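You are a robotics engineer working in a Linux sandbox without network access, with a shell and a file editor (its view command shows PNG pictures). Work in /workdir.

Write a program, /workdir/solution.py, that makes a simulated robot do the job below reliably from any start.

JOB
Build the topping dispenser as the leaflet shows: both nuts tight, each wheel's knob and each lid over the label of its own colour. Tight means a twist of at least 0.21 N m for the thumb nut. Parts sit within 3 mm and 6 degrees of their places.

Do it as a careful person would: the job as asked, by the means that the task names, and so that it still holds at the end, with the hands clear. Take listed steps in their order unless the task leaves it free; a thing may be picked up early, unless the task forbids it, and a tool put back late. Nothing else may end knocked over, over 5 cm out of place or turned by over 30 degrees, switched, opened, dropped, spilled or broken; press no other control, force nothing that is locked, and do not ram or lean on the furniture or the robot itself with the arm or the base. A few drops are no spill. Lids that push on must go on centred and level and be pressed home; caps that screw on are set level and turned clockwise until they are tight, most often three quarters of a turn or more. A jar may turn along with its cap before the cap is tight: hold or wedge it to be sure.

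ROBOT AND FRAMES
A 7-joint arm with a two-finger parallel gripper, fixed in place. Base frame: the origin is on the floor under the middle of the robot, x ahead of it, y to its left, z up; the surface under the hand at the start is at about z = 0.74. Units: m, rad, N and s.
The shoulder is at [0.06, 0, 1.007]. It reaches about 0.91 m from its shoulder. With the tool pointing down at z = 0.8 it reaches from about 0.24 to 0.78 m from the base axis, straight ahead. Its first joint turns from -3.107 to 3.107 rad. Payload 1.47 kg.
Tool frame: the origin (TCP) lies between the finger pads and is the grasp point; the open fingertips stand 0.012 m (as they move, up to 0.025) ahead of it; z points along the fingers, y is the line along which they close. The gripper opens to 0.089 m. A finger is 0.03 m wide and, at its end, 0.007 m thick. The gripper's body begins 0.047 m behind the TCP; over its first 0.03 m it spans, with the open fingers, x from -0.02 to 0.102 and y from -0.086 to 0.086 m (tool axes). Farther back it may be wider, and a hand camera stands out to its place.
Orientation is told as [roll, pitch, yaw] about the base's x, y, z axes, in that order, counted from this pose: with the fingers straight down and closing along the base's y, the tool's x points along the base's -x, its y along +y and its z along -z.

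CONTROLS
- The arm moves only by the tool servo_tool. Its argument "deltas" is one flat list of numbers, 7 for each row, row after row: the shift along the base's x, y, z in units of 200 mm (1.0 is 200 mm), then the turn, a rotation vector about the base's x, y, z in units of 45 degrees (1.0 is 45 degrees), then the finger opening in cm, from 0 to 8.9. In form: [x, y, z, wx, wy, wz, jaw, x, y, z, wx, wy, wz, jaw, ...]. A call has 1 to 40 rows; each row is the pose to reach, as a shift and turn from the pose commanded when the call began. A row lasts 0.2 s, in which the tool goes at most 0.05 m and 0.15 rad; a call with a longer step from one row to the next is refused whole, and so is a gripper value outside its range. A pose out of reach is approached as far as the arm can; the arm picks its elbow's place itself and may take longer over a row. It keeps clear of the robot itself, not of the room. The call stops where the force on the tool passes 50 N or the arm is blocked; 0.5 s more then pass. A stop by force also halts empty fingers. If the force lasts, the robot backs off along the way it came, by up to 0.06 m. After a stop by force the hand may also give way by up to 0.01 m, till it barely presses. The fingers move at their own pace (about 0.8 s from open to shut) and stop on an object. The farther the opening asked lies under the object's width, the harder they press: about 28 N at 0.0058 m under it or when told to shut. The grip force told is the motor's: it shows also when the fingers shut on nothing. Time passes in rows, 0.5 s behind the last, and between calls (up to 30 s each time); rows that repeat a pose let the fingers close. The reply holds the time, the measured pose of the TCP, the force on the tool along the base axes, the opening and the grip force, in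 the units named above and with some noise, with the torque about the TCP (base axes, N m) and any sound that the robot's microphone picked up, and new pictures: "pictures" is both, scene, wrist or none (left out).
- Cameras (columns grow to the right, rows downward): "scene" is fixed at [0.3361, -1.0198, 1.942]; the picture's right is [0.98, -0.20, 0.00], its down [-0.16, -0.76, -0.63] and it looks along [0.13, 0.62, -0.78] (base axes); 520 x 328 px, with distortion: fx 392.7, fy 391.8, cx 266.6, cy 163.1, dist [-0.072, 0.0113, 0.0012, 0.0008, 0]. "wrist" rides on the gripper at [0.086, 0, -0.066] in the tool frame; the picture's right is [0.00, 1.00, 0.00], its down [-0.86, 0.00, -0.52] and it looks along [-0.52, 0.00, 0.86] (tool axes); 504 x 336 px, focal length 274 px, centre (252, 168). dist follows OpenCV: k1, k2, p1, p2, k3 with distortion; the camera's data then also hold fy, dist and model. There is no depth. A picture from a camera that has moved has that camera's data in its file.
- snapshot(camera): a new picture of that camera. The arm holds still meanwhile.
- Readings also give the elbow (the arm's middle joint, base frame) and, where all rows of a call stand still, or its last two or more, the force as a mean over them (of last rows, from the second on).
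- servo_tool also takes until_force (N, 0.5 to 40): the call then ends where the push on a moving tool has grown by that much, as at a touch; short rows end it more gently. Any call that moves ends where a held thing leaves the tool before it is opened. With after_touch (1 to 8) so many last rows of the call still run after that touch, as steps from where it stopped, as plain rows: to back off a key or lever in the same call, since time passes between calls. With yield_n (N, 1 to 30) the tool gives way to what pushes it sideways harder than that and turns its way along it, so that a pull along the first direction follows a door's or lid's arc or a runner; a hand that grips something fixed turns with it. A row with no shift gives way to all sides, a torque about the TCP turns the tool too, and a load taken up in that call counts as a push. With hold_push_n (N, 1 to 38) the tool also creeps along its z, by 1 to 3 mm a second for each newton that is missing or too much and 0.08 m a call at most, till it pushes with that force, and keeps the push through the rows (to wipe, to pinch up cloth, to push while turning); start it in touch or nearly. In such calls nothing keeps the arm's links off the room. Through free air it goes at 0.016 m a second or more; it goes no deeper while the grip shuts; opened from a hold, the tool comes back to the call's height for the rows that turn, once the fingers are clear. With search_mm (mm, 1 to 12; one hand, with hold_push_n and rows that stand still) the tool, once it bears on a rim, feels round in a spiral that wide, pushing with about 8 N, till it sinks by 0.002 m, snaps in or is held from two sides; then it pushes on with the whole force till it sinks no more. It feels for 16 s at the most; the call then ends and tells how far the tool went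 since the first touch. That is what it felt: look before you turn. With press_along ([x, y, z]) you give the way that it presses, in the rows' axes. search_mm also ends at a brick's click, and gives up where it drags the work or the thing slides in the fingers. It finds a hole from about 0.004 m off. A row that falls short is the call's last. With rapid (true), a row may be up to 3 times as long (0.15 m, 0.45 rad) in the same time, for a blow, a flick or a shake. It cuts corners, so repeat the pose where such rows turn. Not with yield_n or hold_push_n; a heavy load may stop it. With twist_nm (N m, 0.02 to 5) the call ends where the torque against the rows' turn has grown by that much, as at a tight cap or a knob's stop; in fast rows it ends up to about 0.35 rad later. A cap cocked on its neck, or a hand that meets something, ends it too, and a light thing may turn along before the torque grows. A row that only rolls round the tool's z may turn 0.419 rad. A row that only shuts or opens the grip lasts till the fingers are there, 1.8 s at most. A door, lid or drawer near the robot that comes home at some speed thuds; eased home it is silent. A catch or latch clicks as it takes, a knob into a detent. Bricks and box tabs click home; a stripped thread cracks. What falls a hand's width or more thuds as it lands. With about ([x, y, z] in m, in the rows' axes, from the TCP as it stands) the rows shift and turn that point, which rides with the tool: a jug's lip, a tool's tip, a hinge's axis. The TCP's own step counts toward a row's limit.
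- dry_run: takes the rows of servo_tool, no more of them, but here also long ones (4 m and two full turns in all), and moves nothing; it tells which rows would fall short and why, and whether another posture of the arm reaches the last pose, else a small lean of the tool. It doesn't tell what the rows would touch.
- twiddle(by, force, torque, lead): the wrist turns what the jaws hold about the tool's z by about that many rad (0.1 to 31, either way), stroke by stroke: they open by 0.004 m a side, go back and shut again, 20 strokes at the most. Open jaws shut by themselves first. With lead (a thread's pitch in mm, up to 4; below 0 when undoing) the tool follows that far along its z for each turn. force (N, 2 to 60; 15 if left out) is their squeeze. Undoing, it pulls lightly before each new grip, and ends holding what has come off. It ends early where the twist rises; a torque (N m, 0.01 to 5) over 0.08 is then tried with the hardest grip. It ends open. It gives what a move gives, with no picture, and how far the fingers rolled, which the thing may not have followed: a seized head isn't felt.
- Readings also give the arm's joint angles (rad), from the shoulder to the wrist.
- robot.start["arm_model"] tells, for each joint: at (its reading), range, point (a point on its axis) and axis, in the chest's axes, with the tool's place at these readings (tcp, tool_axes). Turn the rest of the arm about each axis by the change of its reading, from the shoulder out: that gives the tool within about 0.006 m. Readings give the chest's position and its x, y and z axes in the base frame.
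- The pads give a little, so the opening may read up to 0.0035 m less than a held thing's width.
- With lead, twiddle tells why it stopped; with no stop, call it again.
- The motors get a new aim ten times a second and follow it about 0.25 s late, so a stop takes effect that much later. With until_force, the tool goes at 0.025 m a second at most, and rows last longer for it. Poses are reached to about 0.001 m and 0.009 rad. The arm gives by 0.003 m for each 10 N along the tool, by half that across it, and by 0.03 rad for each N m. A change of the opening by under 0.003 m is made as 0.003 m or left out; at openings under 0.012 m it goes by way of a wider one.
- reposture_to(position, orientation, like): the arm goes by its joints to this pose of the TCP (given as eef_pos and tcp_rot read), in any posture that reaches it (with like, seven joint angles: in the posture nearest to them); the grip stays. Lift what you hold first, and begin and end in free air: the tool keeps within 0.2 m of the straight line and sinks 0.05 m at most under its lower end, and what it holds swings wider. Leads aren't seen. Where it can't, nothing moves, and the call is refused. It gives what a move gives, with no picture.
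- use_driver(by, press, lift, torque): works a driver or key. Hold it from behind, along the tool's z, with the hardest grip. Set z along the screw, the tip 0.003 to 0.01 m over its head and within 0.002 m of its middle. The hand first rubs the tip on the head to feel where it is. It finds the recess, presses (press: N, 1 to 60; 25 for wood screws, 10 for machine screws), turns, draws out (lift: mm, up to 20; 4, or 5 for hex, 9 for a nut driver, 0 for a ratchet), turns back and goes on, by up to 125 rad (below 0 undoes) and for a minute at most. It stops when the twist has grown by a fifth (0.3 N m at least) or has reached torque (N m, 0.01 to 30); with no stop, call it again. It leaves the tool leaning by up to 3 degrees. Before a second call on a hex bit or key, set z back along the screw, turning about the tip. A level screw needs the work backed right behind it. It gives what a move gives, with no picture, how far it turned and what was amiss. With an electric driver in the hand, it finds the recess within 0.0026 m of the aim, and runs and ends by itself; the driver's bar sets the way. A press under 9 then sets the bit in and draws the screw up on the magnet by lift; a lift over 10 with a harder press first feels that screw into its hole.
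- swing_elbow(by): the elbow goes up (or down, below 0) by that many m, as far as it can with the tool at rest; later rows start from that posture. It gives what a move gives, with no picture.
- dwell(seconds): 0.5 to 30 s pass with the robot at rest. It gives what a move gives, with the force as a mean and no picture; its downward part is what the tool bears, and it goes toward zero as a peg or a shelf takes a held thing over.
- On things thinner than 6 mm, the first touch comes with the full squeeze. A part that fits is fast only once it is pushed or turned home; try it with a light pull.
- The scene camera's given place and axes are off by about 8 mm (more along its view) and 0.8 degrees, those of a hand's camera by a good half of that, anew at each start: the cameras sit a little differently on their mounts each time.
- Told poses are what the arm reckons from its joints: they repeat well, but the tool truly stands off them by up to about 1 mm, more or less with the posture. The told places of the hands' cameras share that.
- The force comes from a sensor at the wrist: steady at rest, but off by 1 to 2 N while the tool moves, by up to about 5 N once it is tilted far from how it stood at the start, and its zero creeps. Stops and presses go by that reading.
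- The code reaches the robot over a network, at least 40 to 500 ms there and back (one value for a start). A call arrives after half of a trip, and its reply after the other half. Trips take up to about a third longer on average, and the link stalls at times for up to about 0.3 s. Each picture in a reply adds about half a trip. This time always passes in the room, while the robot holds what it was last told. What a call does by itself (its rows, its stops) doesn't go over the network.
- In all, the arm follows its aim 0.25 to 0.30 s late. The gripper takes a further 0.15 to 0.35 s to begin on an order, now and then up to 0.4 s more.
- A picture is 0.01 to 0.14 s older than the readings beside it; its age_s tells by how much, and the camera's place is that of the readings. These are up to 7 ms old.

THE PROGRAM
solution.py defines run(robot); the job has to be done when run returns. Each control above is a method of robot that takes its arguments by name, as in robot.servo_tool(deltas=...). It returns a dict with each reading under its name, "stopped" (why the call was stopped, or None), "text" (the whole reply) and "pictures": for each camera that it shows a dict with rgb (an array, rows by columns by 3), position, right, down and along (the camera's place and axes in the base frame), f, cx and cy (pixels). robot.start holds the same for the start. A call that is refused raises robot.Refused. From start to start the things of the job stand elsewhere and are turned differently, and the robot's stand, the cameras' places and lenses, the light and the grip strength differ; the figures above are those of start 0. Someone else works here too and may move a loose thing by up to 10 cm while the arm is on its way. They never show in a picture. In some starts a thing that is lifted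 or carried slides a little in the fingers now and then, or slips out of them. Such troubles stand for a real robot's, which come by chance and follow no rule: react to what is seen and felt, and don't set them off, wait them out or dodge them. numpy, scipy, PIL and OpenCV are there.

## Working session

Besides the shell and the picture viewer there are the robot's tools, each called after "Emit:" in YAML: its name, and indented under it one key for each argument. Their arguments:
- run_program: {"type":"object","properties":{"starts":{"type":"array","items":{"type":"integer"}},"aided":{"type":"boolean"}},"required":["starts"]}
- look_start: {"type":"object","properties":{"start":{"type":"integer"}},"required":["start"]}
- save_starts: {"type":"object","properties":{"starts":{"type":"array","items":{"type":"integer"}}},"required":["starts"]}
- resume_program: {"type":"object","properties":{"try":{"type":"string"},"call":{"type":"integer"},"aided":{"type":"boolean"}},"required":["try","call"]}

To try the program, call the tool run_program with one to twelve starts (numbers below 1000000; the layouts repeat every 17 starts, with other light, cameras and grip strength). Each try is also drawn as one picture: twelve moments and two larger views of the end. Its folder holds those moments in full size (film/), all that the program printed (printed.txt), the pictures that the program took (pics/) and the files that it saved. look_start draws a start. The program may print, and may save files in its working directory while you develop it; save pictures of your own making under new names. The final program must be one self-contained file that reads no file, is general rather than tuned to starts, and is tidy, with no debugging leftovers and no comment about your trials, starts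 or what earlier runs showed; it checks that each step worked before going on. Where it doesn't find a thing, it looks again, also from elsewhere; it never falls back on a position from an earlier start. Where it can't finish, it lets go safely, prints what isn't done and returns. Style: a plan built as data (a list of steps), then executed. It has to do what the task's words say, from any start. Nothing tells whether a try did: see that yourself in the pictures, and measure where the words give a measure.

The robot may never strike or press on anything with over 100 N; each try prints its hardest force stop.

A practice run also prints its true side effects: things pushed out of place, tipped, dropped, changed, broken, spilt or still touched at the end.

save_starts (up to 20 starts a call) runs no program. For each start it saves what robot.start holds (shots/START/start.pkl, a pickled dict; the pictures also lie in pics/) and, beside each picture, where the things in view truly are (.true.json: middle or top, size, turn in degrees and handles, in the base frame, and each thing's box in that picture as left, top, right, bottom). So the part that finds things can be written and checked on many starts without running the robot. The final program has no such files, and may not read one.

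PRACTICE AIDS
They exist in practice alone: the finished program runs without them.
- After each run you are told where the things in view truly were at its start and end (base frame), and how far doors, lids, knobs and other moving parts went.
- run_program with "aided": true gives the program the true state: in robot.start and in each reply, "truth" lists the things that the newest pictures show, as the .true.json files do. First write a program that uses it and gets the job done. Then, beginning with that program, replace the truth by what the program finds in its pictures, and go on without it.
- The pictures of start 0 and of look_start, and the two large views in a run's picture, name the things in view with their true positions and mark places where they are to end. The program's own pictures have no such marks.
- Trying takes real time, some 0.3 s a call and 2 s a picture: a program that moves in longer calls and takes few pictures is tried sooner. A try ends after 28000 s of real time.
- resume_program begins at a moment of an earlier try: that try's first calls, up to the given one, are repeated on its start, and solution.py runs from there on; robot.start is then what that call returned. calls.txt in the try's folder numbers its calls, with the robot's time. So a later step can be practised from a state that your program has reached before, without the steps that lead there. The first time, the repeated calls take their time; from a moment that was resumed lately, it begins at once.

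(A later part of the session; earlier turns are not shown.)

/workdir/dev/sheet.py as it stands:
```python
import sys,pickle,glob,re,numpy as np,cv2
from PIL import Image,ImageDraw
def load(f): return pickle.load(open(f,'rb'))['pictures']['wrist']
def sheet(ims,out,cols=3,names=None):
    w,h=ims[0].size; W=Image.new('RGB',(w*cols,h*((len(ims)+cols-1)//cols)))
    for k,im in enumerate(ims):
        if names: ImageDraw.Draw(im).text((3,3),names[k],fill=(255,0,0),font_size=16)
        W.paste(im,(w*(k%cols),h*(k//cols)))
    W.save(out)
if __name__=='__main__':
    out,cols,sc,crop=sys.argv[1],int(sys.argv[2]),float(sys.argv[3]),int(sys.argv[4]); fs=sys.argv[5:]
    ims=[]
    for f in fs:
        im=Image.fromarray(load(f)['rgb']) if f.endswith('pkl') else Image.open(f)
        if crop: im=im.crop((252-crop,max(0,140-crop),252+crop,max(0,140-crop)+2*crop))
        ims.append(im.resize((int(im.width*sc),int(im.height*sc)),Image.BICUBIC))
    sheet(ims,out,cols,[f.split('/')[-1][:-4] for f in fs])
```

```bash
cd /workdir && cat src/60_planner.py
```

```text
# ---------------------------------------------------------------- choosing grasps and ways

ELBOW_ROOM = 0.05


@dataclass(frozen=True)
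class Seat:
    """Where a part belongs, in mm in the stand's frame."""
    kind: Kind
    x: int
    z: float
    y: float = MIDLINE

    def __str__(self):
        side = "" if self.kind.count == 1 else "left " if self.x < 0 else "right " if self.x > 0 else "middle "
        return f"the {side}{self.kind.name}"

    def pose(self, stand):
        return stand.pose @ flat(self.x * MM, self.y * MM, self.z * MM)

    def releases(self, stand):
        """The poses in which the part may be let go."""
        yaws = 2 * np.pi * steps(self.kind.symmetry)
        return self.pose(stand) @ np.array([flat(z=self.kind.drop * MM, yaw=yaw) for yaw in yaws])

    def holds(self, thing, stand):
        """Whether the thing sits here, as far as the camera can tell."""
        place = self.pose(stand)
        offset = thing.middle - carry(place, self.kind.shape.middle)
        yaw = wrap(heading((inverse(place) @ thing.pose)[:, 0]) * self.kind.symmetry) / self.kind.symmetry
        level = abs(offset[2]) < 3.3 * MM if self.kind is WHEEL else abs(offset[2]) < 2.4 * MM and tilt(thing.pose) < 4 * DEG
        return level and length(offset[:2]) < 3.3 * MM and (self.kind is NUT or abs(yaw) < 4 * DEG)

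    def takes(self, thing):
        return thing.kind is self.kind and thing.station in (None, self.x)


@dataclass
class Shift:
    """Brings a thing to one of the places, with the tool starting at this pose: held in the grasp, or else dragged."""
    thing: Thing
    places: list
    tool: np.ndarray
    grasp: Grasp = None


def cheapest(costs, count):
    return [i for i in np.argsort(costs)[:count] if np.isfinite(costs[i])]


class Planner:
    """Finds grasps, parking places and routes that keep the hand and the arm clear of things."""

    def __init__(self, arm, scene, seats):
        self.arm, self.scene, self.seats = arm, scene, seats
        self.whim, self.chance, self.balked = 0.0, np.random.default_rng(0), []

    def clearance(self, centres, radii, things, reach):
        """For each row of spheres, their least gap to the table and to the things within reach."""
        gaps = centres[..., 2] - self.scene.table
        for thing in things:
            low, high = thing.points.min(0), thing.points.max(0)
            close = np.maximum(low - centres, centres - high).max(-1) < radii + reach
            gaps[close] = np.minimum(gaps[close], thing.distance(centres[close]))
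        return (gaps - radii).min(1)

    def forearm_room(self, wrists, elbows, things):
        centres = wrists[:, None] + np.linspace(0, 0.7, 6)[:, None] * (elbows - wrists)[:, None]
        return self.clearance(centres, 0.075, things, ELBOW_ROOM)

    def elbow_room(self, tools, things):
        """For each pose of the tool, the least gap round the forearm, with the elbow up."""
        posture = self.arm.links(tools)
        return self.forearm_room(posture.wrist, posture.elbow, things)

    def room(self, tools, opening, things, load=()):
        """For each pose of the tool, the least gap round the hand, the forearm and the load's points."""
        spheres = np.vstack([hand_spheres(opening), *(np.r_[point, 0] for point in load)])
        centres = spheres[:, :3] @ tools[:, :3, :3].transpose(0, 2, 1) + tools[:, None, :3, 3]
        return np.minimum(self.clearance(centres, spheres[:, 3], things, 0.03), self.elbow_room(tools, things))

    def strain(self, tools, width, things):
        """How awkward it is to come to each of these poses from above and grip; infinite where it cannot be done.

        After a failure the whim adds some chance, so that another way gets tried.
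        """
        posture, raised = self.arm.links(tools), self.arm.links(frame(0.2 * UP) @ tools)
        stretch, lean = posture.stretch, np.arccos(np.clip(-tools[:, 2, 2], -1, 1))
        spin = np.maximum(np.abs(posture.spin), np.abs(raised.spin))
        fine = ((stretch < Arm.STRETCH) & (stretch > np.minimum(0.16 + 0.4 * lean, 0.34) - 0.1 * self.whim)
                & (posture.bend > 0.15) & (lean < Arm.LEAN) & (spin < Arm.SPIN))
        room = np.where(fine, 1.0, 0.0)
        for back, up in ((0, 0), (0.02, 0), (0.045, 0), (HOVER, 0), (HOVER, 0.06), (HOVER, 0.12)):
            way = frame(up * UP) @ backed_off(tools[room > 1.5 * MM], back)
            room[room > 1.5 * MM] = np.minimum(room[room > 1.5 * MM], self.room(way, width + PLAY, things))
        strain = (np.maximum(1 - room / (7 * MM), 0) + 20 * np.maximum(stretch - 0.62, 0) + 3 * np.maximum(0.3 - stretch, 0)
                  + 0.03 * spin + np.maximum(spin - 2.6, 0) + np.maximum(np.abs(posture.spin - raised.spin) - 1, 0)
                  + np.maximum(1 - self.elbow_room(tools, things) / ELBOW_ROOM, 0)
                  + lean + 3 * posture.askew ** 2 + self.whim * self.chance.random(len(tools)))
        return np.where(room > 1.5 * MM, strain, np.inf)

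    def misgivings(self, tools):
        """What speaks against each pose because the hand has met something there before; twice rules it out."""
        times = np.zeros(len(tools))
        for balked in self.balked:
            apart = np.linalg.norm((tools - balked)[:, :3] @ (0, 0, fingertip(NARROW), 1), axis=1)
            times += (apart < 0.02) & (np.abs(tools[:, :3, 1] @ balked[:3, 1]) > 0.9)
        return np.where(times < 2, times, np.inf)

    def costs(self, kind, pose, things, onward=0.0):
        """The cost of each of a kind's grasps for a part at this pose, with the cost of what is to follow."""
        widths, tools = np.array([grasp.width for grasp in kind.grasps]), pose @ np.array([grasp.tool for grasp in kind.grasps])
        costs = np.array([grasp.cost for grasp in kind.grasps]) + self.misgivings(tools) + onward
        for width in set(widths):
            chosen = (widths == width) & np.isfinite(costs)
            costs[chosen] += self.strain(tools[chosen], width, things)
        return costs

    def before(self, seat):
        """The dispenser as it will be when the seat's turn comes."""
        stand = self.scene.stand
        return [stand, *(Thing(each.kind, each.pose(stand)) for each in self.seats[:self.seats.index(seat)])]

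    def seats_for(self, thing):
        return [seat for seat in self.seats if seat.takes(thing) and seat not in self.scene.filled]

    def seating_costs(self, seat):
        """The cost of ending in the seat with each grasp."""
        turned, things = seat.releases(self.scene.stand), self.before(seat)
        return np.array([self.strain(turned @ grasp.tool, grasp.width, things).min() if grasp.upright else np.inf
                         for grasp in seat.kind.grasps])

    @staticmethod
    def leans(kind, lying):
        """How far the hand leans in each grasp of a part that lies so; infinite where it would meet the table."""
        def lean(grasp):
            tool, spheres = lying @ grasp.tool, hand_spheres(grasp.width + PLAY)
            clear = (carry(tool, spheres[:, :3])[:, 2] - spheres[:, 3]).min() > 1.5 * MM
            return np.pi - tilt(tool) if clear and np.pi - tilt(tool) < Arm.LEAN else np.inf

        return np.array([lean(grasp) for grasp in kind.grasps])

    def best_grasp(self, thing, onward=0.0):
        """The cost of the best grasp for the thing where it lies, and that grasp."""
        costs = self.costs(thing.kind, thing.pose, self.scene.without(thing), onward)
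        return costs.min(), thing.kind.grasps[costs.argmin()]

    # ---- getting at parts that cannot be taken as they lie

    def gets_cut_off(self, thing):
        """Whether the dispenser will keep the hand from the thing when its turn comes."""
        things = self.scene.without(*self.scene.loose()) + self.before(self.seats_for(thing)[-1])
        return not np.isfinite(self.costs(thing.kind, thing.pose, things)).any()

    def parking_places(self, thing, lying, others, lean):
        """Poses for the thing, lying so on bare table; first the roomiest, and the handiest for a hand that leans so far."""
        chart = self.scene.chart
        edge = ndimage.distance_transform_edt(self.scene.bare) * Chart.CELL
        free = np.minimum(6 * edge, ndimage.distance_transform_edt(~self.scene.covered(others)) * Chart.CELL)
        spots = chart.places(8 * np.argwhere(free[::8, ::8] > 0.025)[:, ::-1])
        poses = np.tile([flat(z=self.scene.table, yaw=2 * np.pi * part) for part in steps(18)], (len(spots), 1, 1))
        poses[:, :2, 3] = np.repeat(spots, 18, 0)
        outline = np.unique(carry(lying, thing.kind.shape.filling)[:, :2].round(3), axis=0)
        cells = chart.cells(outline @ poses[:, :2, :2].transpose(0, 2, 1) + poses[:, None, :2, 3])
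        gap = free[cells[..., 1], cells[..., 0]].min(1)
        radius, way = (np.linalg.norm(poses[:, :2, 3] - point[:2], axis=1) for point in (self.arm.shoulder, thing.middle))
        handy = np.interp(lean, (20 * DEG, 50 * DEG), (0.57, 0.68))
        order = np.argsort(3 * np.abs(radius - handy) + 0.8 * way - 15 * np.minimum(gap, 0.06))
        return poses[order[gap[order] > 10 * MM]] @ lying

    def stages(self, thing):
        """The ways to let the thing go that bring it nearer to standing upright, and last the way that it lies."""
        stages, inward = [thing.kind.lying(np.eye(3))], (self.arm.shoulder - thing.middle)[:2] @ thing.pose[:2, :3]
        for choices, height in thing.kind.stages:
            if tilt(choices[0]) < tilt(thing.pose) - 25 * DEG:
                stages += [thing.kind.lying(each, height) for each in sorted(choices, key=lambda each: abs(each[0] @ inward))]
        if tilt(thing.pose) > 50 * DEG:
            stages.append(thing.kind.lying(thing.pose[:3, :3], MM))
        return stages

    def parking(self, thing, others, avoid):
        """A grasp and a place from where the thing can be taken to its seat, or else be stood up."""
        kind, seats = thing.kind, self.seats_for(thing)
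        picks, future = self.costs(kind, thing.pose, others), self.before(seats[-1])
        stages = [(lying, self.leans(kind, lying)) for lying in self.stages(thing) if np.isfinite(picks).any()]
        for lying, leans in stages:
            further = [other_leans for other, other_leans in stages if tilt(other) < tilt(lying) - 25 * DEG]
            later = np.min(further, 0) if tilt(lying) > 62 * DEG else 0.0 if tilt(lying) else self.seating_costs(seats[0])
            firsts = cheapest(picks + leans, 10)
            later = later + np.array([grasp.cost for grasp in kind.grasps])
            seconds = cheapest(later + leans, 12)
            places = self.parking_places(thing, lying, [*others, *avoid], leans[firsts[0]]) if firsts and seconds else ()
            for batch in (places[i:i + 200] for i in range(0, len(places), 200)):
                costs = picks[firsts, None] + self.strains(kind, firsts, batch, others)
                fine = np.isfinite(costs).any(0)
                costs[:, fine] += (later[seconds, None] + self.strains(kind, seconds, batch[fine], [*others, *future])).min(0)
                if np.isfinite(costs).any():
                    which = costs.min(1).argmin()
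                    grasp = kind.grasps[firsts[which]]
                    return Shift(thing, batch[cheapest(costs[which], 60)], thing.pose @ grasp.tool, grasp)
        return None

    def strains(self, kind, indices, places, things):
        return np.array([self.strain(places @ kind.grasps[i].tool, kind.grasps[i].width, things) for i in indices])

    def refuge(self, thing, tool, width, origin):
        """Places to put down a thing that is held with the tool at this pose in its frame; at worst where it came from."""
        others = self.scene.without(thing)
        stages = [(attitude, height) for choices, height in thing.kind.stages for attitude in choices
                  if np.pi - tilt(attitude @ tool[:3, :3]) < Arm.LEAN]
        for lying in itertools.starmap(thing.kind.lying, [(np.eye(3), 0), *stages, (thing.pose[:3, :3], 0)]):
            places = self.parking_places(thing, lying, others, np.pi - tilt(lying @ tool))[:1500]
            costs = self.strain(places @ tool, width, others) + np.arange(len(places)) / 1000
            if np.isfinite(costs).any():
                return places[cheapest(costs, 60)]
        return [origin]

    def handiest(self, places, tool, things):
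        """The first of the places for the held part at which the forearm stays clear, given how the elbow will drift."""
        def room(place):
            way = self.arm.arc(self.arm.aim, place @ tool)
            wrists, elbows = self.arm.joints.forearms(np.array(self.arm.reply["joint angles"]), way)
            return self.forearm_room(wrists[-4:], elbows[-4:], things).min()

        for place in places:
            if room(place) > 0.03:
                return place
        return max(places, key=room)

    def slides(self, thing, others, avoid):
        """Shifts over the table that bring the thing to where it can be gripped, the shortest first."""
        def can_be_gripped(part):
            return np.isfinite(self.costs(part.kind, part.pose, others, useful)).any()

        inward, jam = heading(self.arm.shoulder - thing.middle), min(thing.gap(others), 6 * MM) - 2 * MM
        along, useful = heading(thing.pose[:, 0]), np.min([self.leans(thing.kind, lying) for lying in self.stages(thing)], 0)
        if not avoid and can_be_gripped(thing):
            return
        for distance, angle in itertools.product((0.06, 0.1, 0.15, 0.2, 0.27), sorted(range(-165, 181, 15), key=abs)):
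            way = distance * turn((along + 15 * DEG * np.round((inward - along) / (15 * DEG)) + angle * DEG) * UP)[:, 0]
            path = [Thing(thing.kind, shifted(thing.pose, part * way)) for part in steps(distance / 0.015)]
            column, row = self.scene.chart.cells(path[-1].middle)
            if (self.scene.area[row, column] and all(each.gap(others) > jam for each in path) and path[-1].gap(avoid) > 0
                    and all(map(can_be_gripped, path[-2:]))):
                yield way

    def dragging(self, thing, others, avoid):
        """A drag with the fingertips on top of the thing that brings it to where it can be gripped."""
        tools, offsets = self.on_top_of(thing)
        costs = self.strain(tools, NARROW - PLAY, [thing, *others]) + self.misgivings(tools) + 100 * offsets + 20 * tools[:, 2, 3]
        chosen = cheapest(costs, 120)
        for way in self.slides(thing, others, avoid) if chosen else ():
            total = costs[chosen] + sum(self.strain(frame(part * way) @ tools[chosen], NARROW - PLAY, others) / 4
                                        for part in steps(4))
            if np.isfinite(total).any():
                return Shift(thing, [shifted(thing.pose, way)], tools[chosen][total.argmin()])
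        return None

    def on_top_of(self, thing):
        """Poses with the fingertips just above the thing, and how far they are from its middle."""
        inward, around = heading(self.arm.shoulder - thing.middle), thing.points - thing.middle
        ways = [turn((inward + angle * DEG) * UP)[:, 0] for angle in range(0, 360, 90)]
        spots = np.array([spot + height * UP for spot in (np.zeros(3), *(0.6 * (around @ way).max() * way for way in ways))
                          for height in np.arange(0, 0.08, 0.004)])
        tools, fingers = [], hand_spheres(NARROW)[hand_spheres(NARROW)[:, 2] > 0]
        for lean, aside in itertools.product((0, 20, 30, 40, 50, 60, -20), range(-90, 91, 15)):
            rotation = turn((inward + aside * DEG) * UP) @ turn(lean * DEG * LEFT) @ FINGERS_DOWN
            tips = np.r_[fingertip(NARROW) * rotation[:2, 2], (fingers[:, :3] @ rotation[2] - fingers[:, 3]).min()]
            tools += [frame(thing.middle + spot - tips, rotation) for spot in spots]
        tools, offsets = np.array(tools), np.resize(np.linalg.norm(spots[:, :2], axis=1), len(tools))
        close = self.room(frame(-0.016 * UP) @ tools, NARROW, [thing]) < -MM
        return tools[close], offsets[close]

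    def remedy(self, thing):
        """A shift of the thing, or of one in its way, that helps toward taking it to its seat."""
        def shift_of(part, away=(), avoid=()):
            others = self.scene.without(part, *away)
            return self.parking(part, others, avoid) or self.dragging(part, others, avoid)

        around = sorted((other for other in self.scene.loose() if other is not thing), key=lambda other: other.gap([thing]))
        for count in range(min(len(around), 6) + 1):
            shift = shift_of(thing, around[:count])
            if shift and count:
                needed = Thing(HAND, shift.tool), Thing(thing.kind, shift.places[0])
                shift = next(filter(None, (shift_of(other, (), needed) for other in around[count - 1::-1])), None)
                if not shift:
                    break
            if shift:
                return shift
        raise Trouble(f"there is no way to take the {thing.kind.name}")

    # ---- routes

    def gaps(self, poses, things, load=()):
        return self.room(np.array(poses), max(self.arm.opening, self.arm.jaw), things, load)

    def lifted(self, pose):
        """The pose, raised till there is ample room round the hand and the wrist is clear of the robot."""
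        poses = self.arm.drawn_in([shifted(pose, rise * UP) for rise in np.arange(0, 0.3, 0.015)])
        poses = poses[self.arm.links(poses).stretch > 0.22]
        return poses[np.argmax(np.minimum(self.gaps(poses, self.scene.things), 0.025))]

    def route(self, goal):
        """For the empty hand: up, across above all loose things and whatever else is on the way, and down."""
        start, things = self.arm.aim, self.scene.things
        if near(start, goal, 0.12, 5 * DEG) and self.gaps(self.arm.line(start, goal, 0.01), things).min() > 0.012:
            return self.arm.line(start, goal, 0.04)
        for height in max(start[2, 3], goal[2, 3], self.scene.table + 0.145) + np.arange(0, 0.32, 0.02):
            up, over = (shifted(pose, (height - pose[2, 3]) * UP) for pose in (start, goal))
            across = self.arm.arc(up, over)
            if self.gaps(across, things).min() > 0.022:
                break
        return self.with_ends([up, *across], goal)

    def with_ends(self, across, goal):
        """Adds the way straight up to the first pose and straight down from the last, with a halt at the corners."""
        rise, fall = self.arm.line(self.arm.aim, across[0], 0.04), self.arm.line(across[-1], goal, 0.04)
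        return ((rise + rise[-1:] if across[0][2, 3] > self.arm.aim[2, 3] + 3 * MM else []) + across[1:]
                + (across[-1:] + fall if across[-1][2, 3] > goal[2, 3] + MM else []))

    def carrying_route(self, goal, thing, load):
        """With a part in hand: low and over bare table for as long as can be, so that a fall does the least harm."""
        start, things, chart = self.arm.aim, self.scene.without(thing), self.scene.chart
        hazards = self.scene.hazards(things)
        margin = np.clip(self.gaps([goal], things, load)[0] - 4 * MM, 0.01, 0.02)

        def risk(poses):
            points = load @ poses[:, :3, :3].transpose(0, 2, 1) + poses[:, None, :3, 3]
            cells = chart.cells(points)
            harm = hazards[cells[..., 1], cells[..., 0]].mean(1) * (points[..., 2].min(1) - self.scene.table + 0.02)
            return np.linalg.norm(np.diff(poses[:, :3, 3], axis=0), axis=1) @ (harm[1:] + harm[:-1])

        ways = [self.ground_way(corners, goal, load) for corners in self.detours(start[:2, 3], goal[:2, 3])]
        ways = [self.over_things(way, goal, things, load, margin) for way in [ways[0], *sorted(ways[1:], key=risk)[:4]]]
        return self.with_ends(list(min(ways, key=lambda way: risk(np.array([start, *way, goal])))), goal)

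    def detours(self, start, goal):
        """The corners of ways over the table: the straight one, and others that come to the goal from all sides."""
        shoulder = self.arm.shoulder[:2]
        ways = [[start, start + 0.9 * (goal - start), goal]]
        for angle, far, aside in itertools.product(range(0, 360, 45), (0.11, 0.15), (-0.12, -0.06, 0, 0.06, 0.12)):
            gate = goal + far * (self.scene.stand.pose[:3, :3] @ turn(angle * DEG * UP))[:2, 0]
            corners = [(start + gate) / 2 + aside * unit(gate - start)[::-1] * (1, -1), gate]
            if all(0.28 < length(corner - shoulder) < 0.72 for corner in corners):
                ways.append([start, *corners, goal])
        return ways

    def ground_way(self, corners, goal, load):
        """Poses along the corners with the load just above the table. The hand has done its turning by the last corner."""
        a, b = self.arm.ends(self.arm.aim, goal)
        lengths = np.linalg.norm(np.diff(corners, axis=0), axis=1) + MM
        turned = np.minimum(np.r_[0, np.cumsum(lengths)] / lengths[:-1].sum(), 1)
        stops = [np.r_[heading(out), length(out), (a + part * (b - a))[2:]]
                 for out, part in zip(corners - self.arm.shoulder[:2], turned)]
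        stops[-2][3] = np.clip(b[3] + stops[-2][0] - b[0], -3, 3)
        figures = stops[:1]
        for (one, other), distance in zip(itertools.pairwise(stops), lengths):
            bearing, _, _, spin, *lean = other - one
            count = max(distance / 0.03, length((bearing - spin, *lean)) / 0.135)
            figures += [one + part * (other - one) for part in steps(count)]
        poses = np.array([self.arm.pose_at(*each) for each in figures])
        poses[:, 2, 3] = self.scene.table + 0.035 - (poses[:, 2, :3] @ load.T).min(1)
        return poses

    def over_things(self, poses, goal, things, load, margin):
        """Raises the poses to a way that climbs no sooner and no higher than the things beneath it ask for."""
        rises = np.arange(0, 0.33, 0.015)
        trials = self.arm.drawn_in(np.vstack([frame(rise * UP) @ poses for rise in rises]))
        tight = self.gaps(trials, things, load).reshape(len(rises), -1) < margin
        heights = poses[:, 2, 3] + (tight * (rises[:, None] + rises[1])).max(0)
        heights[0], heights[-1] = self.arm.aim[2, 3], goal[2, 3]
        along = np.r_[0, np.cumsum(np.linalg.norm(np.diff(poses[:, :2, 3], axis=0), axis=1))]
        heights = (heights - 2 * np.maximum(np.abs(along - along[:, None]) - 0.032, 0)).max(1)
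        poses = poses.copy()
        poses[:, 2, 3] = np.minimum(np.maximum.accumulate(heights), np.maximum.accumulate(heights[::-1])[::-1])
        return self.arm.drawn_in(poses)
```

```bash
cd /workdir && cat src/40_arm.py && cat dev/raw.py dev/replay.py && cat runs/030_start628/printed.txt | tail -30 && ls runs/030_start628 runs/030_start628/film && wc -l runs/030_start628/calls.txt
```

```text
# ---------------------------------------------------------------- the arm

class Trouble(Exception):
    """A step did not work out."""


@dataclass
class Posture:
    """The arm for a row of poses.

    stretch: from shoulder to wrist; bend: how far the hand is from pointing along the forearm; askew: how far it
    leans out of the arm's plane, which makes the elbow drift aside; spin: the last joint.
    """
    wrist: np.ndarray
    elbow: np.ndarray
    stretch: np.ndarray
    bend: np.ndarray
    askew: np.ndarray
    spin: np.ndarray


class Joints:
    """The arm's chain of joints. They follow the tool with as little turning as can be, so the elbow drifts about."""

    def __init__(self, start):
        model, chest = start["arm_model"], frame(start["chest position"], np.transpose(start["chest axes"]))
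        self.at, self.tool = np.array(model["at"]), chest @ frame(model["tcp"], np.transpose(model["tool_axes"]))
        self.points, self.axes = carry(chest, model["point"]), model["axis"] @ chest[:3, :3].T

    def place(self, angles):
        """The tool's pose at these angles, with a point and the axis of each joint."""
        moved, points, axes = frame(), [], []
        for point, axis, angle in zip(self.points, self.axes, angles - self.at):
            points.append(carry(moved, point))
            axes.append(moved[:3, :3] @ axis)
            moved = moved @ nudged(frame(), np.r_[0, 0, 0, angle * axis], point)
        return moved @ self.tool, np.array(points), np.array(axes)

    def forearms(self, angles, poses):
        """Where the wrist and the elbow will be as the tool goes through the poses."""
        ends = []
        for pose in poses:
            for _ in range(2):
                tool, points, axes = self.place(angles)
                rates = np.hstack([np.cross(axes, tool[:3, 3] - points), axes]).T
                angles = angles + np.linalg.pinv(rates) @ np.concatenate(difference(tool, pose))
            ends.append(points[[5, 3]])
        return np.swapaxes(ends, 0, 1)


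class Arm:
    """Moves the tool, and knows roughly where the arm's links are for a pose of the tool."""
    UPPER_ARM, FOREARM, FOREARM_BEND, WRIST_BACK, WRIST_SIDE = 0.2977, 0.3512, 12.75 * DEG, 0.2468, 0.076
    STRETCH, SPIN, LEAN, OPEN = 0.641, 2.9, 71 * DEG, 0.089

    def __init__(self, robot):
        self.robot, self.jaw, self.joints = robot, self.OPEN, Joints(robot.start)
        self.shoulder = self.joints.points[1]
        self.note(robot.start)
        self.aim = self.pose
        self.eye = Eye(inverse(self.pose) @ camera_pose(robot.start["pictures"]["wrist"]))

    def note(self, reply):
        self.reply, self.opening = reply, reply["opening"]
        self.pose = frame(reply["eef_pos"], Rotation.from_euler("xyz", reply["tcp_rot"]).as_matrix() @ FINGERS_DOWN)

    def pose_at(self, bearing, radius, z, spin, lean_x=0.0, lean_y=0.0):
        """A pose from polar figures about the shoulder. At spin 0 the camera is on the far side of the hand."""
        about = flat(*self.shoulder[:2], 0, bearing)
        return about @ frame((radius, 0, z), turn((lean_x, lean_y, 0)) @ turn((np.pi - spin) * UP) @ FINGERS_DOWN)

    def polar(self, pose):
        out = pose[:2, 3] - self.shoulder[:2]
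        rotation = turn(-heading(out) * UP) @ pose[:3, :3] @ FINGERS_DOWN
        lean = unit(np.cross(UP, rotation[:, 2])) * tilt(rotation)
        spin = wrap(np.pi - heading(turn(-lean) @ rotation[:, 0]))
        return np.array([heading(out), length(out), pose[2, 3], spin, *lean[:2]])

    def links(self, poses):
        """The arm's posture for each pose, with the elbow up."""
        axis = poses[:, :3, 2]
        forearm = poses[:, :3, 3] - self.WRIST_BACK * axis - self.shoulder
        behind = forearm.copy()
        for _ in range(4):
            side = unit(axis * (forearm * axis).sum(1, keepdims=True) - forearm)
            wrist = behind + self.WRIST_SIDE * side
            stretch = np.linalg.norm(wrist, axis=1, keepdims=True)
            out = wrist / stretch
            above = unit(UP - out * out[:, 2:])
            slope = np.arccos(np.clip((stretch ** 2 + self.FOREARM ** 2 - self.UPPER_ARM ** 2)
                                      / (2 * stretch * self.FOREARM), -1, 1))
            forearm = out * np.cos(slope + self.FOREARM_BEND) - above * np.sin(slope + self.FOREARM_BEND)
        elbow = wrist - self.FOREARM * (out * np.cos(slope) - above * np.sin(slope))
        across = np.cross(out, above)
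        askew = np.abs((axis * across).sum(1))
        return Posture(wrist + self.shoulder, elbow + self.shoulder, stretch[:, 0],
                       bend=(axis * np.cross(forearm, across)).sum(1) + 0.6 * askew, askew=askew,
                       spin=np.arctan2((side * poses[:, :3, 1]).sum(1), -(side * poses[:, :3, 0]).sum(1)))

    def wound_up(self):
        """Whether the elbow or the shoulder has drifted far from the usual posture."""
        return (length(self.links(self.pose[None]).elbow[0] - self.reply["elbow"]) > 0.07
                or abs(self.reply["joint angles"][0] - self.polar(self.pose)[0]) > 1.2)

    def drawn_in(self, poses):
        """The poses, each moved toward the shoulder as far as it takes to be within reach."""
        poses = np.array(poses)
        for _ in range(3):
            excess = np.maximum(self.links(poses).stretch - self.STRETCH - 3 * MM, 0)
            poses[:, :2, 3] += excess[:, None] * unit(self.shoulder[:2] - poses[:, :2, 3])
        return poses

    def ends(self, start, goal):
        """Polar figures for a move from here, with the spins on the same side of its limit as the last joint."""
        a, b = self.polar(start), self.polar(goal)
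        for figures, joint in ((a, self.reply["joint angles"][6]), (b, self.links(goal[None]).spin[0])):
            figures[3] = joint + wrap(figures[3] - joint)
        return a, b

    def arc(self, start, goal):
        """Poses round the shoulder from start to goal, a row apart."""
        a, b = self.ends(start, goal)
        bearing, radius, z, spin, *lean = b - a
        count = max(length((bearing * max(a[1], b[1]), radius, z)) / 0.04, length((bearing - spin, *lean)) / 0.125)
        return list(self.drawn_in([self.pose_at(*(a + part * (b - a))) for part in steps(count)]))

    def line(self, start, goal, step=0.025):
        return list(self.drawn_in(straight(start, goal, step)))

    def rows(self, poses):
        """The rows of one call, for as many of the poses as a call takes."""
        rows = []
        for pose in poses[:40]:
            shift, swing = difference(self.aim, pose)
            if length(swing) > 2.8:
                break
            rows.append([*shift / 0.2, *swing / (45 * DEG), np.clip(100 * self.jaw, 0, 8.9)])
        return np.array(rows)

    def call(self, control, aim=None, **arguments):
        """Runs a control and keeps track of the commanded pose. Returns why it stopped early, or None."""
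        try:
            self.note(getattr(self.robot, control)(**arguments))
        except self.robot.Refused as refusal:
            raise Trouble(f"{control} was refused: {refusal}") from refusal
        self.aim = self.pose
        if "left the tool" in (self.reply["stopped"] or ""):
            raise Trouble("the part slipped out of the fingers")
        if aim is not None and not self.reply["stopped"] and near(aim, self.pose, 1.5 * MM, 1.5 * DEG):
            self.aim = between(aim, self.pose, 0.25)
        return self.reply["stopped"]

    def follow(self, poses, **options):
        """Goes through the poses. Returns why the arm stopped early, or None."""
        poses = [pose for a, b in itertools.pairwise([self.aim, *poses]) for pose in straight(a, b, 0.047, 0.145)]
        while poses:
            rows = self.rows(poses)
            aim, poses = poses[len(rows) - 1], poses[len(rows):]
            if self.call("servo_tool", aim, deltas=rows.ravel().tolist(), **options):
                return self.reply["stopped"]
            if not near(aim, self.pose, 0.025, 12 * DEG):
                return "the arm fell short"
        return None

    def move(self, poses, **options):
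        stopped = self.follow(poses, **options)
        if stopped:
            raise Trouble(f"a move ended early: {stopped}")

    def move_to(self, goal, **options):
        self.move(self.line(self.aim, goal), **options)

    def feel_to(self, goal, force, via=None, step=5 * MM):
        """Goes slowly toward the goal till it meets that much force. Returns how far it stayed short."""
        start = self.aim if via is None else via
        self.follow(self.line(self.aim, start, 5 * MM) + self.line(start, goal, step), until_force=force)
        return unit(difference(start, goal)[0]) @ difference(self.pose, goal)[0]

    def press(self, force, poses=None, **options):
        """Bears down with the force, on the spot or while going through the poses."""
        self.follow(poses or [self.aim] * 5, hold_push_n=force, press_along=[0.0, 0.0, -1.0], **options)

    def unwind(self, pose):
        """Goes to the pose with the elbow up and the arm in one plane."""
        bearing, _, _, spin, *_ = self.polar(pose)
        angles = Rotation.from_matrix(pose[:3, :3] @ FINGERS_DOWN).as_euler("xyz")
        self.call("reposture_to", position=pose[:3, 3].tolist(), orientation=angles.tolist(),
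                  like=[float(bearing), -0.2, 0.0, 1.9, 0.0, 1.44, float(spin)])

    @property
    def squeezing(self):
        return self.opening > self.jaw + 3 * MM

    def set_jaw(self, opening):
        self.jaw = opening
        self.follow([self.aim])

    def look(self):
        self.follow([self.aim], pictures="wrist")
        return View(self.reply["pictures"]["wrist"], self.eye, self.opening)


"""untraced runs: python dev/raw.py RUN a b [zmax] -> tool poses of pictures, sheet v/raw.png"""
import sys,glob,json; sys.path.insert(0,'/workdir/dev')
from sheet import *
ims=[];names=[]; a,b=map(int,sys.argv[2:4]); zmax=float(sys.argv[4]) if len(sys.argv)>4 else 9
for f in sorted(glob.glob(f'runs/{sys.argv[1]}/pics/*wrist.png')):
    n=int(f.split('/')[-1][:3]); j=json.load(open(f[:-3]+'json')); al,d=np.array(j['along']),np.array(j['down']); z=.86*al-.52*d; x=-.52*al-.86*d; p=np.array(j['position'])-.086*x+.066*z
    if a<=n<=b and p[2]<zmax: ims.append(Image.open(f).resize((378,252))); names.append(str(n)); print(n,p.round(3),round(np.degrees(np.arccos(-z[2]/np.linalg.norm(z)))),end=' | ')
sheet(ims[:12],'v/raw.png',3,names)
"""scene of an untraced run from its pictures"""
import sys; sys.path.insert(0,'/workdir/dev')
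from t_rum import *
def raw_views(d,jaws={}):
    s=pickle.load(open('/workdir/shots/0/start.pkl','rb')); tool=frame(s['eef_pos'],Rotation.from_euler('xyz',s['tcp_rot']).as_matrix()@FINGERS_DOWN)
    eye=Eye(inverse(tool)@camera_pose(s['pictures']['wrist'])); V=[]
    for f in sorted(glob.glob(f'/workdir/runs/{d}/pics/*wrist.png'))[1:]:
        p=json.load(open(f[:-3]+'json')); p['rgb']=np.array(Image.open(f).convert('RGB')); n=int(f.split('/')[-1][:3]); v=View(p,eye,jaws.get(n,.0887)); v.n=n; V.append(v)
    return V
def raw_scene(V,stand):
    sc=Scene(); sc.stand=Thing(STAND,stand,None,True); sc.things=[sc.stand]; sc.calibrate(V[1:7],stand,0); return sc
if __name__=='__main__':
    V=raw_views('030_start613'); print([v.n for v in V if v.n<170]); sc=raw_scene(V,flat(.502,-.023,.74,-86*DEG))
    sc.take_stock(V[7:19]); print('missing',[k.name for k in sc.missing()])
    sc.take_stock(V[7:31]); print('missing',[k.name for k in sc.missing()]); pickle.dump([(t.kind.name,t.pose,t.station,t.mounted) for t in sc.things],open('/tmp/613.pkl','wb'))
    print([(v.n,v.tool[:3,3].round(2).tolist()) for v in V if 99<v.n<165])
mount the bridge plate: the part slipped out of the fingers
mount the left paddle wheel: the paddle wheel was not between the fingers
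mount the right hopper: the hopper could not be reached: the hand met something
mount the right hopper: a move ended early: stopped in row 14: the arm was blocked (forearm on something outside); the commanded pose is now the measured one
mount the right hopper: a move ended early: stopped in row 14: the arm was blocked (forearm on something outside); the commanded pose is now the measured one
mount the right hopper: a move ended early: stopped in row 14: the arm was blocked (forearm on something outside); the commanded pose is now the measured one
mount the right hopper: a move ended early: stopped in row 14: the arm was blocked (forearm on something outside); the commanded pose is now the measured one
mount the right hopper: a move ended early: stopped in row 14: the arm was blocked (forearm on something outside); the commanded pose is now the measured one
mount the right hopper: a move ended early: stopped in row 14: the arm was blocked (forearm on something outside); the commanded pose is now the measured one
mount the right hopper: the hopper could not be reached: the hand met something
Not done: mount the right hopper; mount the left lid; mount the middle lid; mount the right lid; inspect the dispenser.
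runs/030_start628:
calls.txt
film
film.png
pics
printed.txt
solution.py

runs/030_start628/film:
00_0s.png
01_44s.png
02_85s.png
03_107s.png
04_189s.png
05_275s.png
06_459s.png
07_792s.png
08_1104s.png
09_1298s.png
10_1518s.png
11_1735s.png
533 runs/030_start628/calls.txt
```

```bash
cd /workdir && sed -n 330,420p runs/030_start628/calls.txt | cut -c1-150 | head -30; grep -n -i "blocked\|stop" runs/030_start628/calls.txt | head; ls runs/030_start628/pics | grep png | tr '\n' ' ' | sed 's/_wrist.png//g'
```

```text
330 1232.4 s servo_tool
331 1236.6 s servo_tool
332 1238.3 s servo_tool
333 1239.9 s servo_tool
334 1245.3 s servo_tool
335 1250.3 s servo_tool
336 1251.4 s servo_tool
337 1253.8 s servo_tool
338 1256.1 s servo_tool
339 1258.0 s servo_tool
340 1260.1 s servo_tool
341 1261.7 s servo_tool
342 1262.9 s servo_tool
343 1264.7 s servo_tool
344 1265.9 s servo_tool
345 1269.0 s servo_tool
346 1271.7 s reposture_to
347 1275.5 s servo_tool
348 1276.7 s servo_tool
349 1278.6 s servo_tool
350 1280.3 s servo_tool
351 1282.0 s servo_tool
352 1284.6 s reposture_to
353 1289.7 s servo_tool
354 1291.3 s servo_tool
355 1292.5 s servo_tool
356 1294.4 s servo_tool
357 1295.6 s servo_tool
358 1297.7 s servo_tool
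359 1298.9 s servo_tool
000_scene.png 000 005 007 010 013 015 018 021 030 033 035 038 040 043 047 052 055 058 060 063 066 068 076 082 084 086 089 098 103 108 112 123 125 128 130 134 136 138 140 143 145 147 149 152 158 163 165 167 170 172 176 183 198 201 204 210 225 227 230 236 241 243 245 252 257 259 261 267 273 275 277 285 287 289 291 295 297 299 301 303 305 307 309 312 318 323 325 327 334 339 341 343 350 355 357 361 367 373 375 378 384 390 392 396 403 405 408 410 413 415 417 419 421 425 427 430 439 441 443 445 448 450 452 455 464 466 468 470 473 475 477 479 489 491 493 495 498 500 502 504 513 515 517 519 522 524 527 529 538 540 542 544 547 549 551 553 562 565 567 569 572 574 576 578 582 
```

View /workdir/runs/030_start628/film.png

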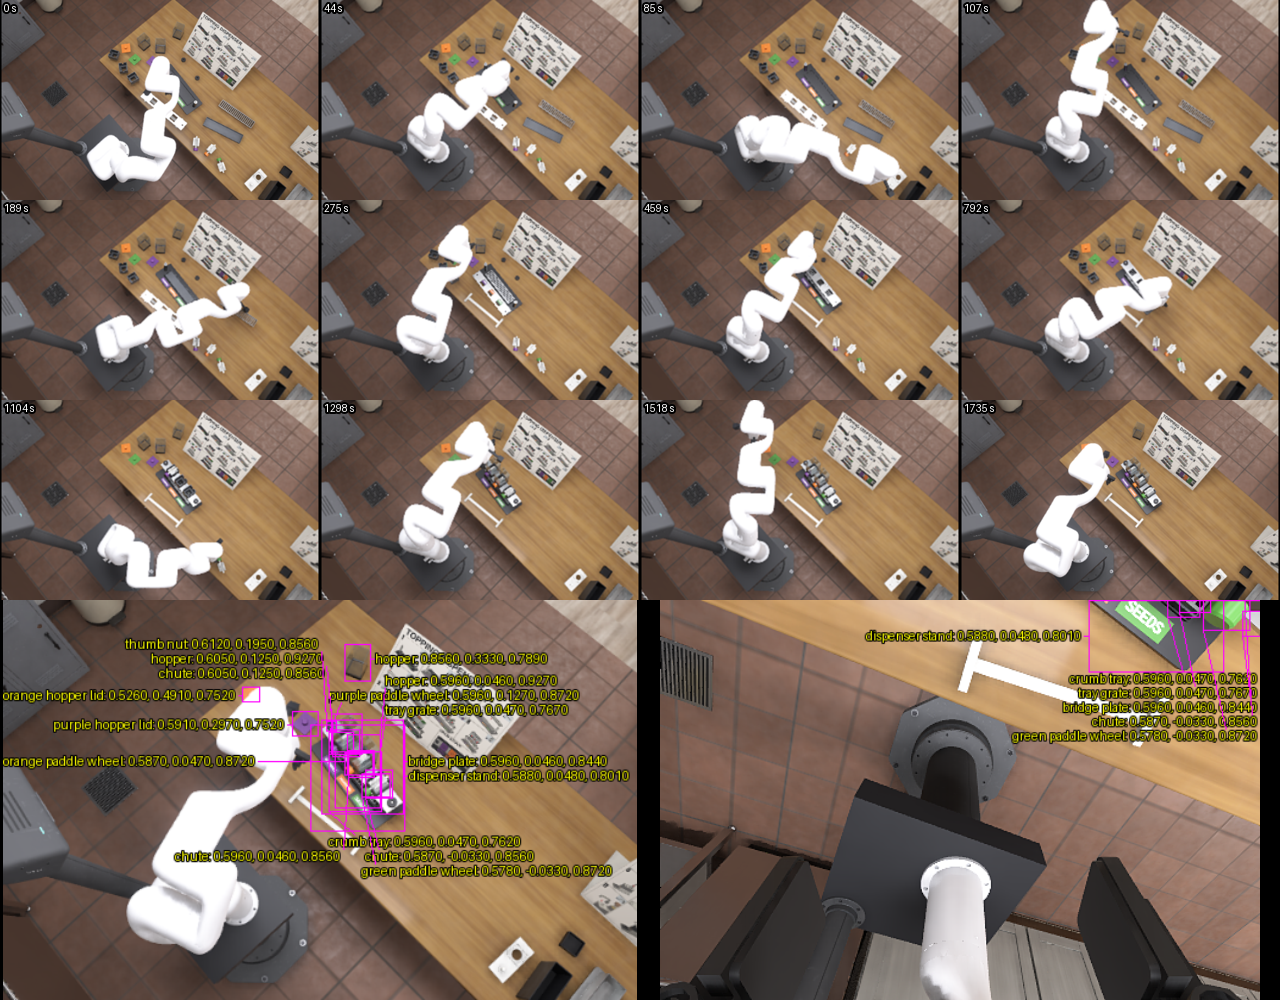

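```bash
cd /workdir && python dev/raw.py 030_start628 358 470; echo; python dev/raw.py 030_start628 560 590;  python dev/raw.py 030_start628 358 440 0.95; cat dev/t_fore.py; cat dev/resume.py; cat dev/trace.py
```

```text
361 [0.685 0.326 0.898] 0 | 367 [0.605 0.127 1.001] 0 | 373 [0.603 0.125 1.021] 1 | 375 [0.553 0.13  1.051] 0 | 378 [0.625 0.421 0.898] 0 | 384 [0.594 0.046 1.   ] 0 | 390 [0.594 0.046 1.023] 0 | 392 [0.544 0.051 1.052] 0 | 396 [0.809 0.315 0.917] 52 | 403 [ 0.649 -0.026  1.048] 13 | 405 [0.706 0.081 1.049] 13 | 408 [0.573 0.137 1.048] 13 | 410 [0.592 0.256 1.049] 13 | 413 [0.454 0.439 1.049] 12 | 415 [0.57  0.403 1.049] 12 | 417 [0.517 0.269 1.049] 13 | 419 [0.615 0.201 1.049] 13 | 421 [0.711 0.265 0.907] 0 | 425 [0.792 0.288 0.896] 20 | 427 [0.706 0.277 0.906] 0 | 430 [0.667 0.266 0.903] 10 | 439 [0.455 0.439 1.048] 12 | 441 [0.57  0.402 1.049] 13 | 443 [0.517 0.269 1.049] 12 | 445 [0.615 0.2   1.049] 13 | 448 [ 0.65  -0.025  1.049] 13 | 450 [0.705 0.081 1.049] 13 | 452 [0.572 0.137 1.049] 13 | 455 [0.592 0.255 1.049] 13 | 464 [0.455 0.439 1.05 ] 13 | 466 [0.57  0.403 1.049] 13 | 468 [0.517 0.269 1.049] 12 | 470 [0.615 0.201 1.049] 12 | 
562 [0.455 0.439 1.049] 12 | 565 [0.57  0.403 1.049] 13 | 567 [0.517 0.269 1.049] 13 | 569 [0.615 0.201 1.049] 13 | 572 [ 0.649 -0.026  1.049] 13 | 574 [0.705 0.081 1.049] 13 | 576 [0.572 0.137 1.048] 13 | 578 [0.593 0.255 1.049] 13 | 582 [0.809 0.316 0.918] 52 | 361 [0.685 0.326 0.898] 0 | 378 [0.625 0.421 0.898] 0 | 396 [0.809 0.315 0.917] 52 | 421 [0.711 0.265 0.907] 0 | 425 [0.792 0.288 0.896] 20 | 427 [0.706 0.277 0.906] 0 | 430 [0.667 0.266 0.903] 10 | import sys; sys.path.insert(0,'/workdir/dev')
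from t_ik import *
from types import SimpleNamespace as NS
KINDS={k.name:k for k in PARTS+(STAND,LEAFLET,REST)}
for d in sys.argv[1:]:
    L=pickle.load(open(f'{d}/log.pkl','rb')); C=Chain(L[0]['reply']); things=[]; a=L[0]; out=[]; arm=Arm(NS(start=L[0]['reply']))
    for b in L[1:]:
        if b['name']=='state': things=[Thing(KINDS[k],p) for k,p,_,m in b['things'] if m or k=='leaflet']
        if 'reply' not in b: continue
        if b['name']=='swing_elbow': print('   swing',a['reply']['joint angles'],b['reply']['joint angles'])
        if b['name']=='servo_tool' and things and len(b['kw']['deltas'])>7:
            q=np.array(a['reply']['joint angles']); T=C.fk(q)[0]; R=np.reshape(b['kw']['deltas'],(-1,7)); m=re.findall(r'row (\d+)',b['reply']['stopped'] or '')
            if m: R=R[:max(int(m[0])-1,1)]
            best=[]
            for r in R:
                pose=nudged(T,np.r_[r[:3]*.2,r[3:6]*45*DEG],T[:3,3]); q=C.track(q,pose); P=C.fk(q)[2]
                seg=P[5]+np.linspace(0,1,9)[:,None]*(P[3]-P[5]); po=arm.links(pose[None]); mseg=po.wrist+np.linspace(0,1,9)[:,None]*(po.elbow-po.wrist)
                g,k=min((t.distance(seg).min(),t.kind.name) for t in things)
                best.append((round(g*1000),round(1000*min(t.distance(mseg).min() for t in things)),k[:4],b['n'],'lean',round(180-tilt(pose)/DEG),'dev',round(1000*length(po.elbow[0]-P[3]))))
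            out.append(min(best))
        a=b
    print(d[5:],[' '.join(map(str,o)) for o in sorted(out)[:3] if o[0]<85])


# ---- dev: resume with the logged state. RESUME = (run, call, seats to do)
def resumed(robot):
    global REC
    d, n, _ = RESUME; L = pickle.load(open(f'/workdir/runs/{d}/log.pkl', 'rb')); now = robot.start
    REC = Rec(robot); REC.start = L[0]['reply']; REC.n = n; LOG[0] = L[0]
    job = Job(REC, BASE_SEATS+BRIDGE_SEATS+UPPER_SEATS); sc = job.scene; st = [l for l in L if l['name'] == 'state' and l['n'] <= n][-1]
    job.arm.note(now); job.arm.aim = job.arm.pose; job.arm.eye.error = st['error']; job.arm.jaw = now['opening']
    sc.things = [Thing(KINDS[a], b, c, e) for a, b, c, e in st['things']]; sc.stand = sc.things[0]
    for k, v in st['attrs'].items(): setattr(sc, k, v)
    low, size = st['chart']; sc.chart = Chart([], low, low + 1, sc.table); sc.chart.size = size
    sc.bare, sc.area = (np.unpackbits(st[k])[:size.prod()].reshape(size[::-1]) > 0 for k in ('bare', 'area'))
    for s in job.planner.seats:
        for t in sc.built():
            if t.kind is s.kind and length(t.pose[:3, 3] - s.pose(sc.stand)[:3, 3]) < .02: sc.filled[s] = t
    return job
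def run(robot):
    job = resumed(robot)
    try:
        if 'trial' in globals(): trial(job)
        for step in [p for p in PLAN if len(p) > 2 and p[2] not in job.scene.filled][:RESUME[2]]: print(step[0], carry_out(job, *step))
    except Exception: print(traceback.format_exc()[-600:])
    finally: save_log()


# ---- dev tracing
import functools
NOTE = open('note.txt', 'w')
def note(*a):
    print(f'[{REC.n}]', *a, file=NOTE, flush=True)
def delta(a, b):
    d = inverse(a) @ b
    return f'{np.round(d[:3,3]*1000,1)} {np.round(turn_vector(d)/DEG,1)}'
def hook(cls, name, after=None, before=None):
    if not hasattr(cls, name): return
    f = getattr(cls, name)
    @functools.wraps(f)
    def g(self, *a, **k):
        st = before(self, *a, **k) if before else None
        r = f(self, *a, **k)
        if after: after(self, r, st, *a, **k)
        return r
    setattr(cls, name, g)
    for i, p in enumerate(PLAN):
        if p[1] is f: PLAN[i] = (p[0], g, *p[2:])
def extra(reply):
    skip = ('time_s', 'eef_pos', 'tcp_rot', 'joint angles', 'elbow', 'chest', 'gripper_force', 'joints allow', 'torque', 'opening')
    return ' | '.join(l for l in reply['text'].split('\n') if not l.startswith(skip))
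KINDS = {k.name: k for k in PARTS + (STAND,LEAFLET,REST)}
SHAPES = {id(k.shape): n for n, k in KINDS.items()}
_init = Trouble.__init__
def _t(self, *a): _init(self, *a); note('TROUBLE', *a)
Trouble.__init__ = _t
hook(View, '__init__', lambda s, r, st, *a: setattr(s, 'n', REC.n))
def rec_fit(view, things, tag): LOG.append(dict(name='fit', n=view.n, dt=0, tag=tag, error=view.eye.error, items=[(t.kind.name, p) for t, p in things]))
def _fit(s, r, st, thing, views, *a, **k):
    if len(views) <= 2 and len(a) < 2:
        note('  fit', thing.kind.name, delta(thing.pose, r[0]), round(r[1], 2), '| in stand', show(inverse(s.stand.pose) @ r[0]) if s.stand else '')
        rec_fit(views[-1], [(thing, r[0])], 'fit')
hook(Scene, 'fit', _fit)
hook(Scene, 'calibrate', lambda s, r, st, v, *a: note('cal', round(r, 2), delta(frame(), v[0].eye.error), show(s.stand.pose)))
hook(Scene, 'take_stock', lambda s, r, st, *v: note('stock missing', [k.name for k in s.missing()], 'leaflet' * any(t.kind is LEAFLET for t in s.things)))
hook(Job, 'check_grip', lambda s, r, st, v: (note('  grip', s.held.kind.name, delta(frame(), s.in_hand @ inverse(st)), bool(r)), rec_fit(v, [(s.held, s.held.pose)], 'grip')), lambda s, v: s.in_hand)
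hook(Scene, 'follow_dispenser', lambda s, r, st, v: (note('  disp', delta(st, s.stand.pose), round(r, 2)), rec_fit(v[0], [(t, t.pose) for t in s.built()], 'disp')), lambda s, v: s.stand.pose)
hook(Job, 'pick', lambda s, r, st, t, g: note('  picked', s.arm.opening, s.arm.reply['joint angles']), lambda s, t, g: note(' pick', t.kind.name, show(t.pose), 'cost', round(g.cost, 2), 'w', g.width, 'polar', s.arm.polar(t.pose @ g.tool)))
hook(Job, 'rearrange', None, lambda s, sh: note(' PARK' if sh.grasp else ' PUSH', sh.thing.kind.name, show(sh.thing.pose), 'to', show(sh.places[0])))
def save_state(s):
    sc = s.scene
    LOG.append(dict(name='state', n=REC.n, dt=0, mount=s.arm.eye.mount, error=s.arm.eye.error, things=[(t.kind.name, t.pose, t.station, t.mounted) for t in sc.things],
                    attrs={k: getattr(sc, k) for k in ('table', 'grey', 'wood', 'labels')}, bare=np.packbits(sc.bare), area=np.packbits(sc.area), chart=(sc.chart.low, sc.chart.size), jaw=s.arm.jaw))
    save_log()
for _n in ('mount', 'screw_on'): hook(Job, _n, None, lambda s, seat: (note('MOUNT', seat.kind.name, seat.x, 't', s.arm.reply['time_s']), save_state(s)))
hook(Arm, 'feel_to', lambda s, r, st, g, f, *a, **k: note('  feel short', round(r * 1000, 1), delta(g, s.pose), extra(s.reply)))
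hook(Arm, 'press', lambda s, r, st, *a, **k: note('  push', a[:1], k, delta(st, s.pose), extra(s.reply)), lambda s, *a, **k: s.pose)
KNOWN = {'time_s', 'eef_pos', 'tcp_rot', 'contact_force', 'torque', 'opening', 'gripper_force', 'joint angles', 'elbow', 'chest position', 'chest axes', 'stopped', 'text', 'pictures', 'truth', 'mean force', "joints allow a turn about the tool's z of", 'arm_model', 'stops so far'}
hook(Arm, 'note', lambda s, r, st, reply: (LOG[-1]['name'] == 'twiddle' or any(k not in KNOWN and not k.startswith('stopped in') for k in reply)) and note('  !!', LOG[-1]['name'], reply['time_s'], reply['eef_pos'], extra(reply)))
hook(Job, 'insert', lambda s, r, st, seat: note('  INSERTED', seat.kind.name, round(r * 1000, 1)))
hook(Job, 'recover', None, lambda s: (note(' RECOVER', s.held and s.held.kind.name, show(s.arm.pose), s.arm.opening), save_log()))
hook(Job, 'search', None, lambda s, p: (note(' SEARCH', p), s.scene.chart and save_state(s)))
hook(Scene, 'review', lambda s, r, st, v: note('  review gone', [(t.kind.name, show(t.pose)) for t in st if t not in s.things], 'new', [(t.kind.name, show(t.pose)) for t in s.things if t not in st], 'missing', [k.name for k in s.missing()]), lambda s, v: list(s.things))
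def say(G): return ' | '.join(f'{m:.2f} {np.round(t.middle*1000)} t{tilt(t.pose)/DEG:.0f}' for m, t in G)
hook(Scene, 'weigh', lambda s, r, st, g, v: g and note('  weigh', g[0].kind.name, len(g), say(r[:2])))
hook(Job, 'examine', lambda s, r, st, *a: r and note('  FOUND', s.scene.things[-1].kind.name, s.scene.things[-1].station, say([(0, s.scene.things[-1])])))
hook(Job, 'straighten_up', None, lambda s, *a: note('  straighten', s.arm.reply['joint angles']))
hook(Job, 'confirm', lambda s, r, st, seat, t: note('  CONFIRMED', seat.kind.name, delta(seat.pose(s.scene.stand), t.pose)))
hook(Job, 'inspect', lambda s, r, st: note('INSPECTED t', s.arm.reply['time_s']), lambda s: save_state(s))
hook(Job, 'felt', lambda s, r, st, t: note('felt', delta(t.pose, r)))
hook(Job, 'put_down', lambda s, r, st, p: note('  lowered', show(st.pose)), lambda s, p: s.held)
hook(Job, 'find_rest', lambda s, r, st: note('REST', s.rest_sites, [show(t.pose) for t in s.scene.things if t.kind is REST]))
```

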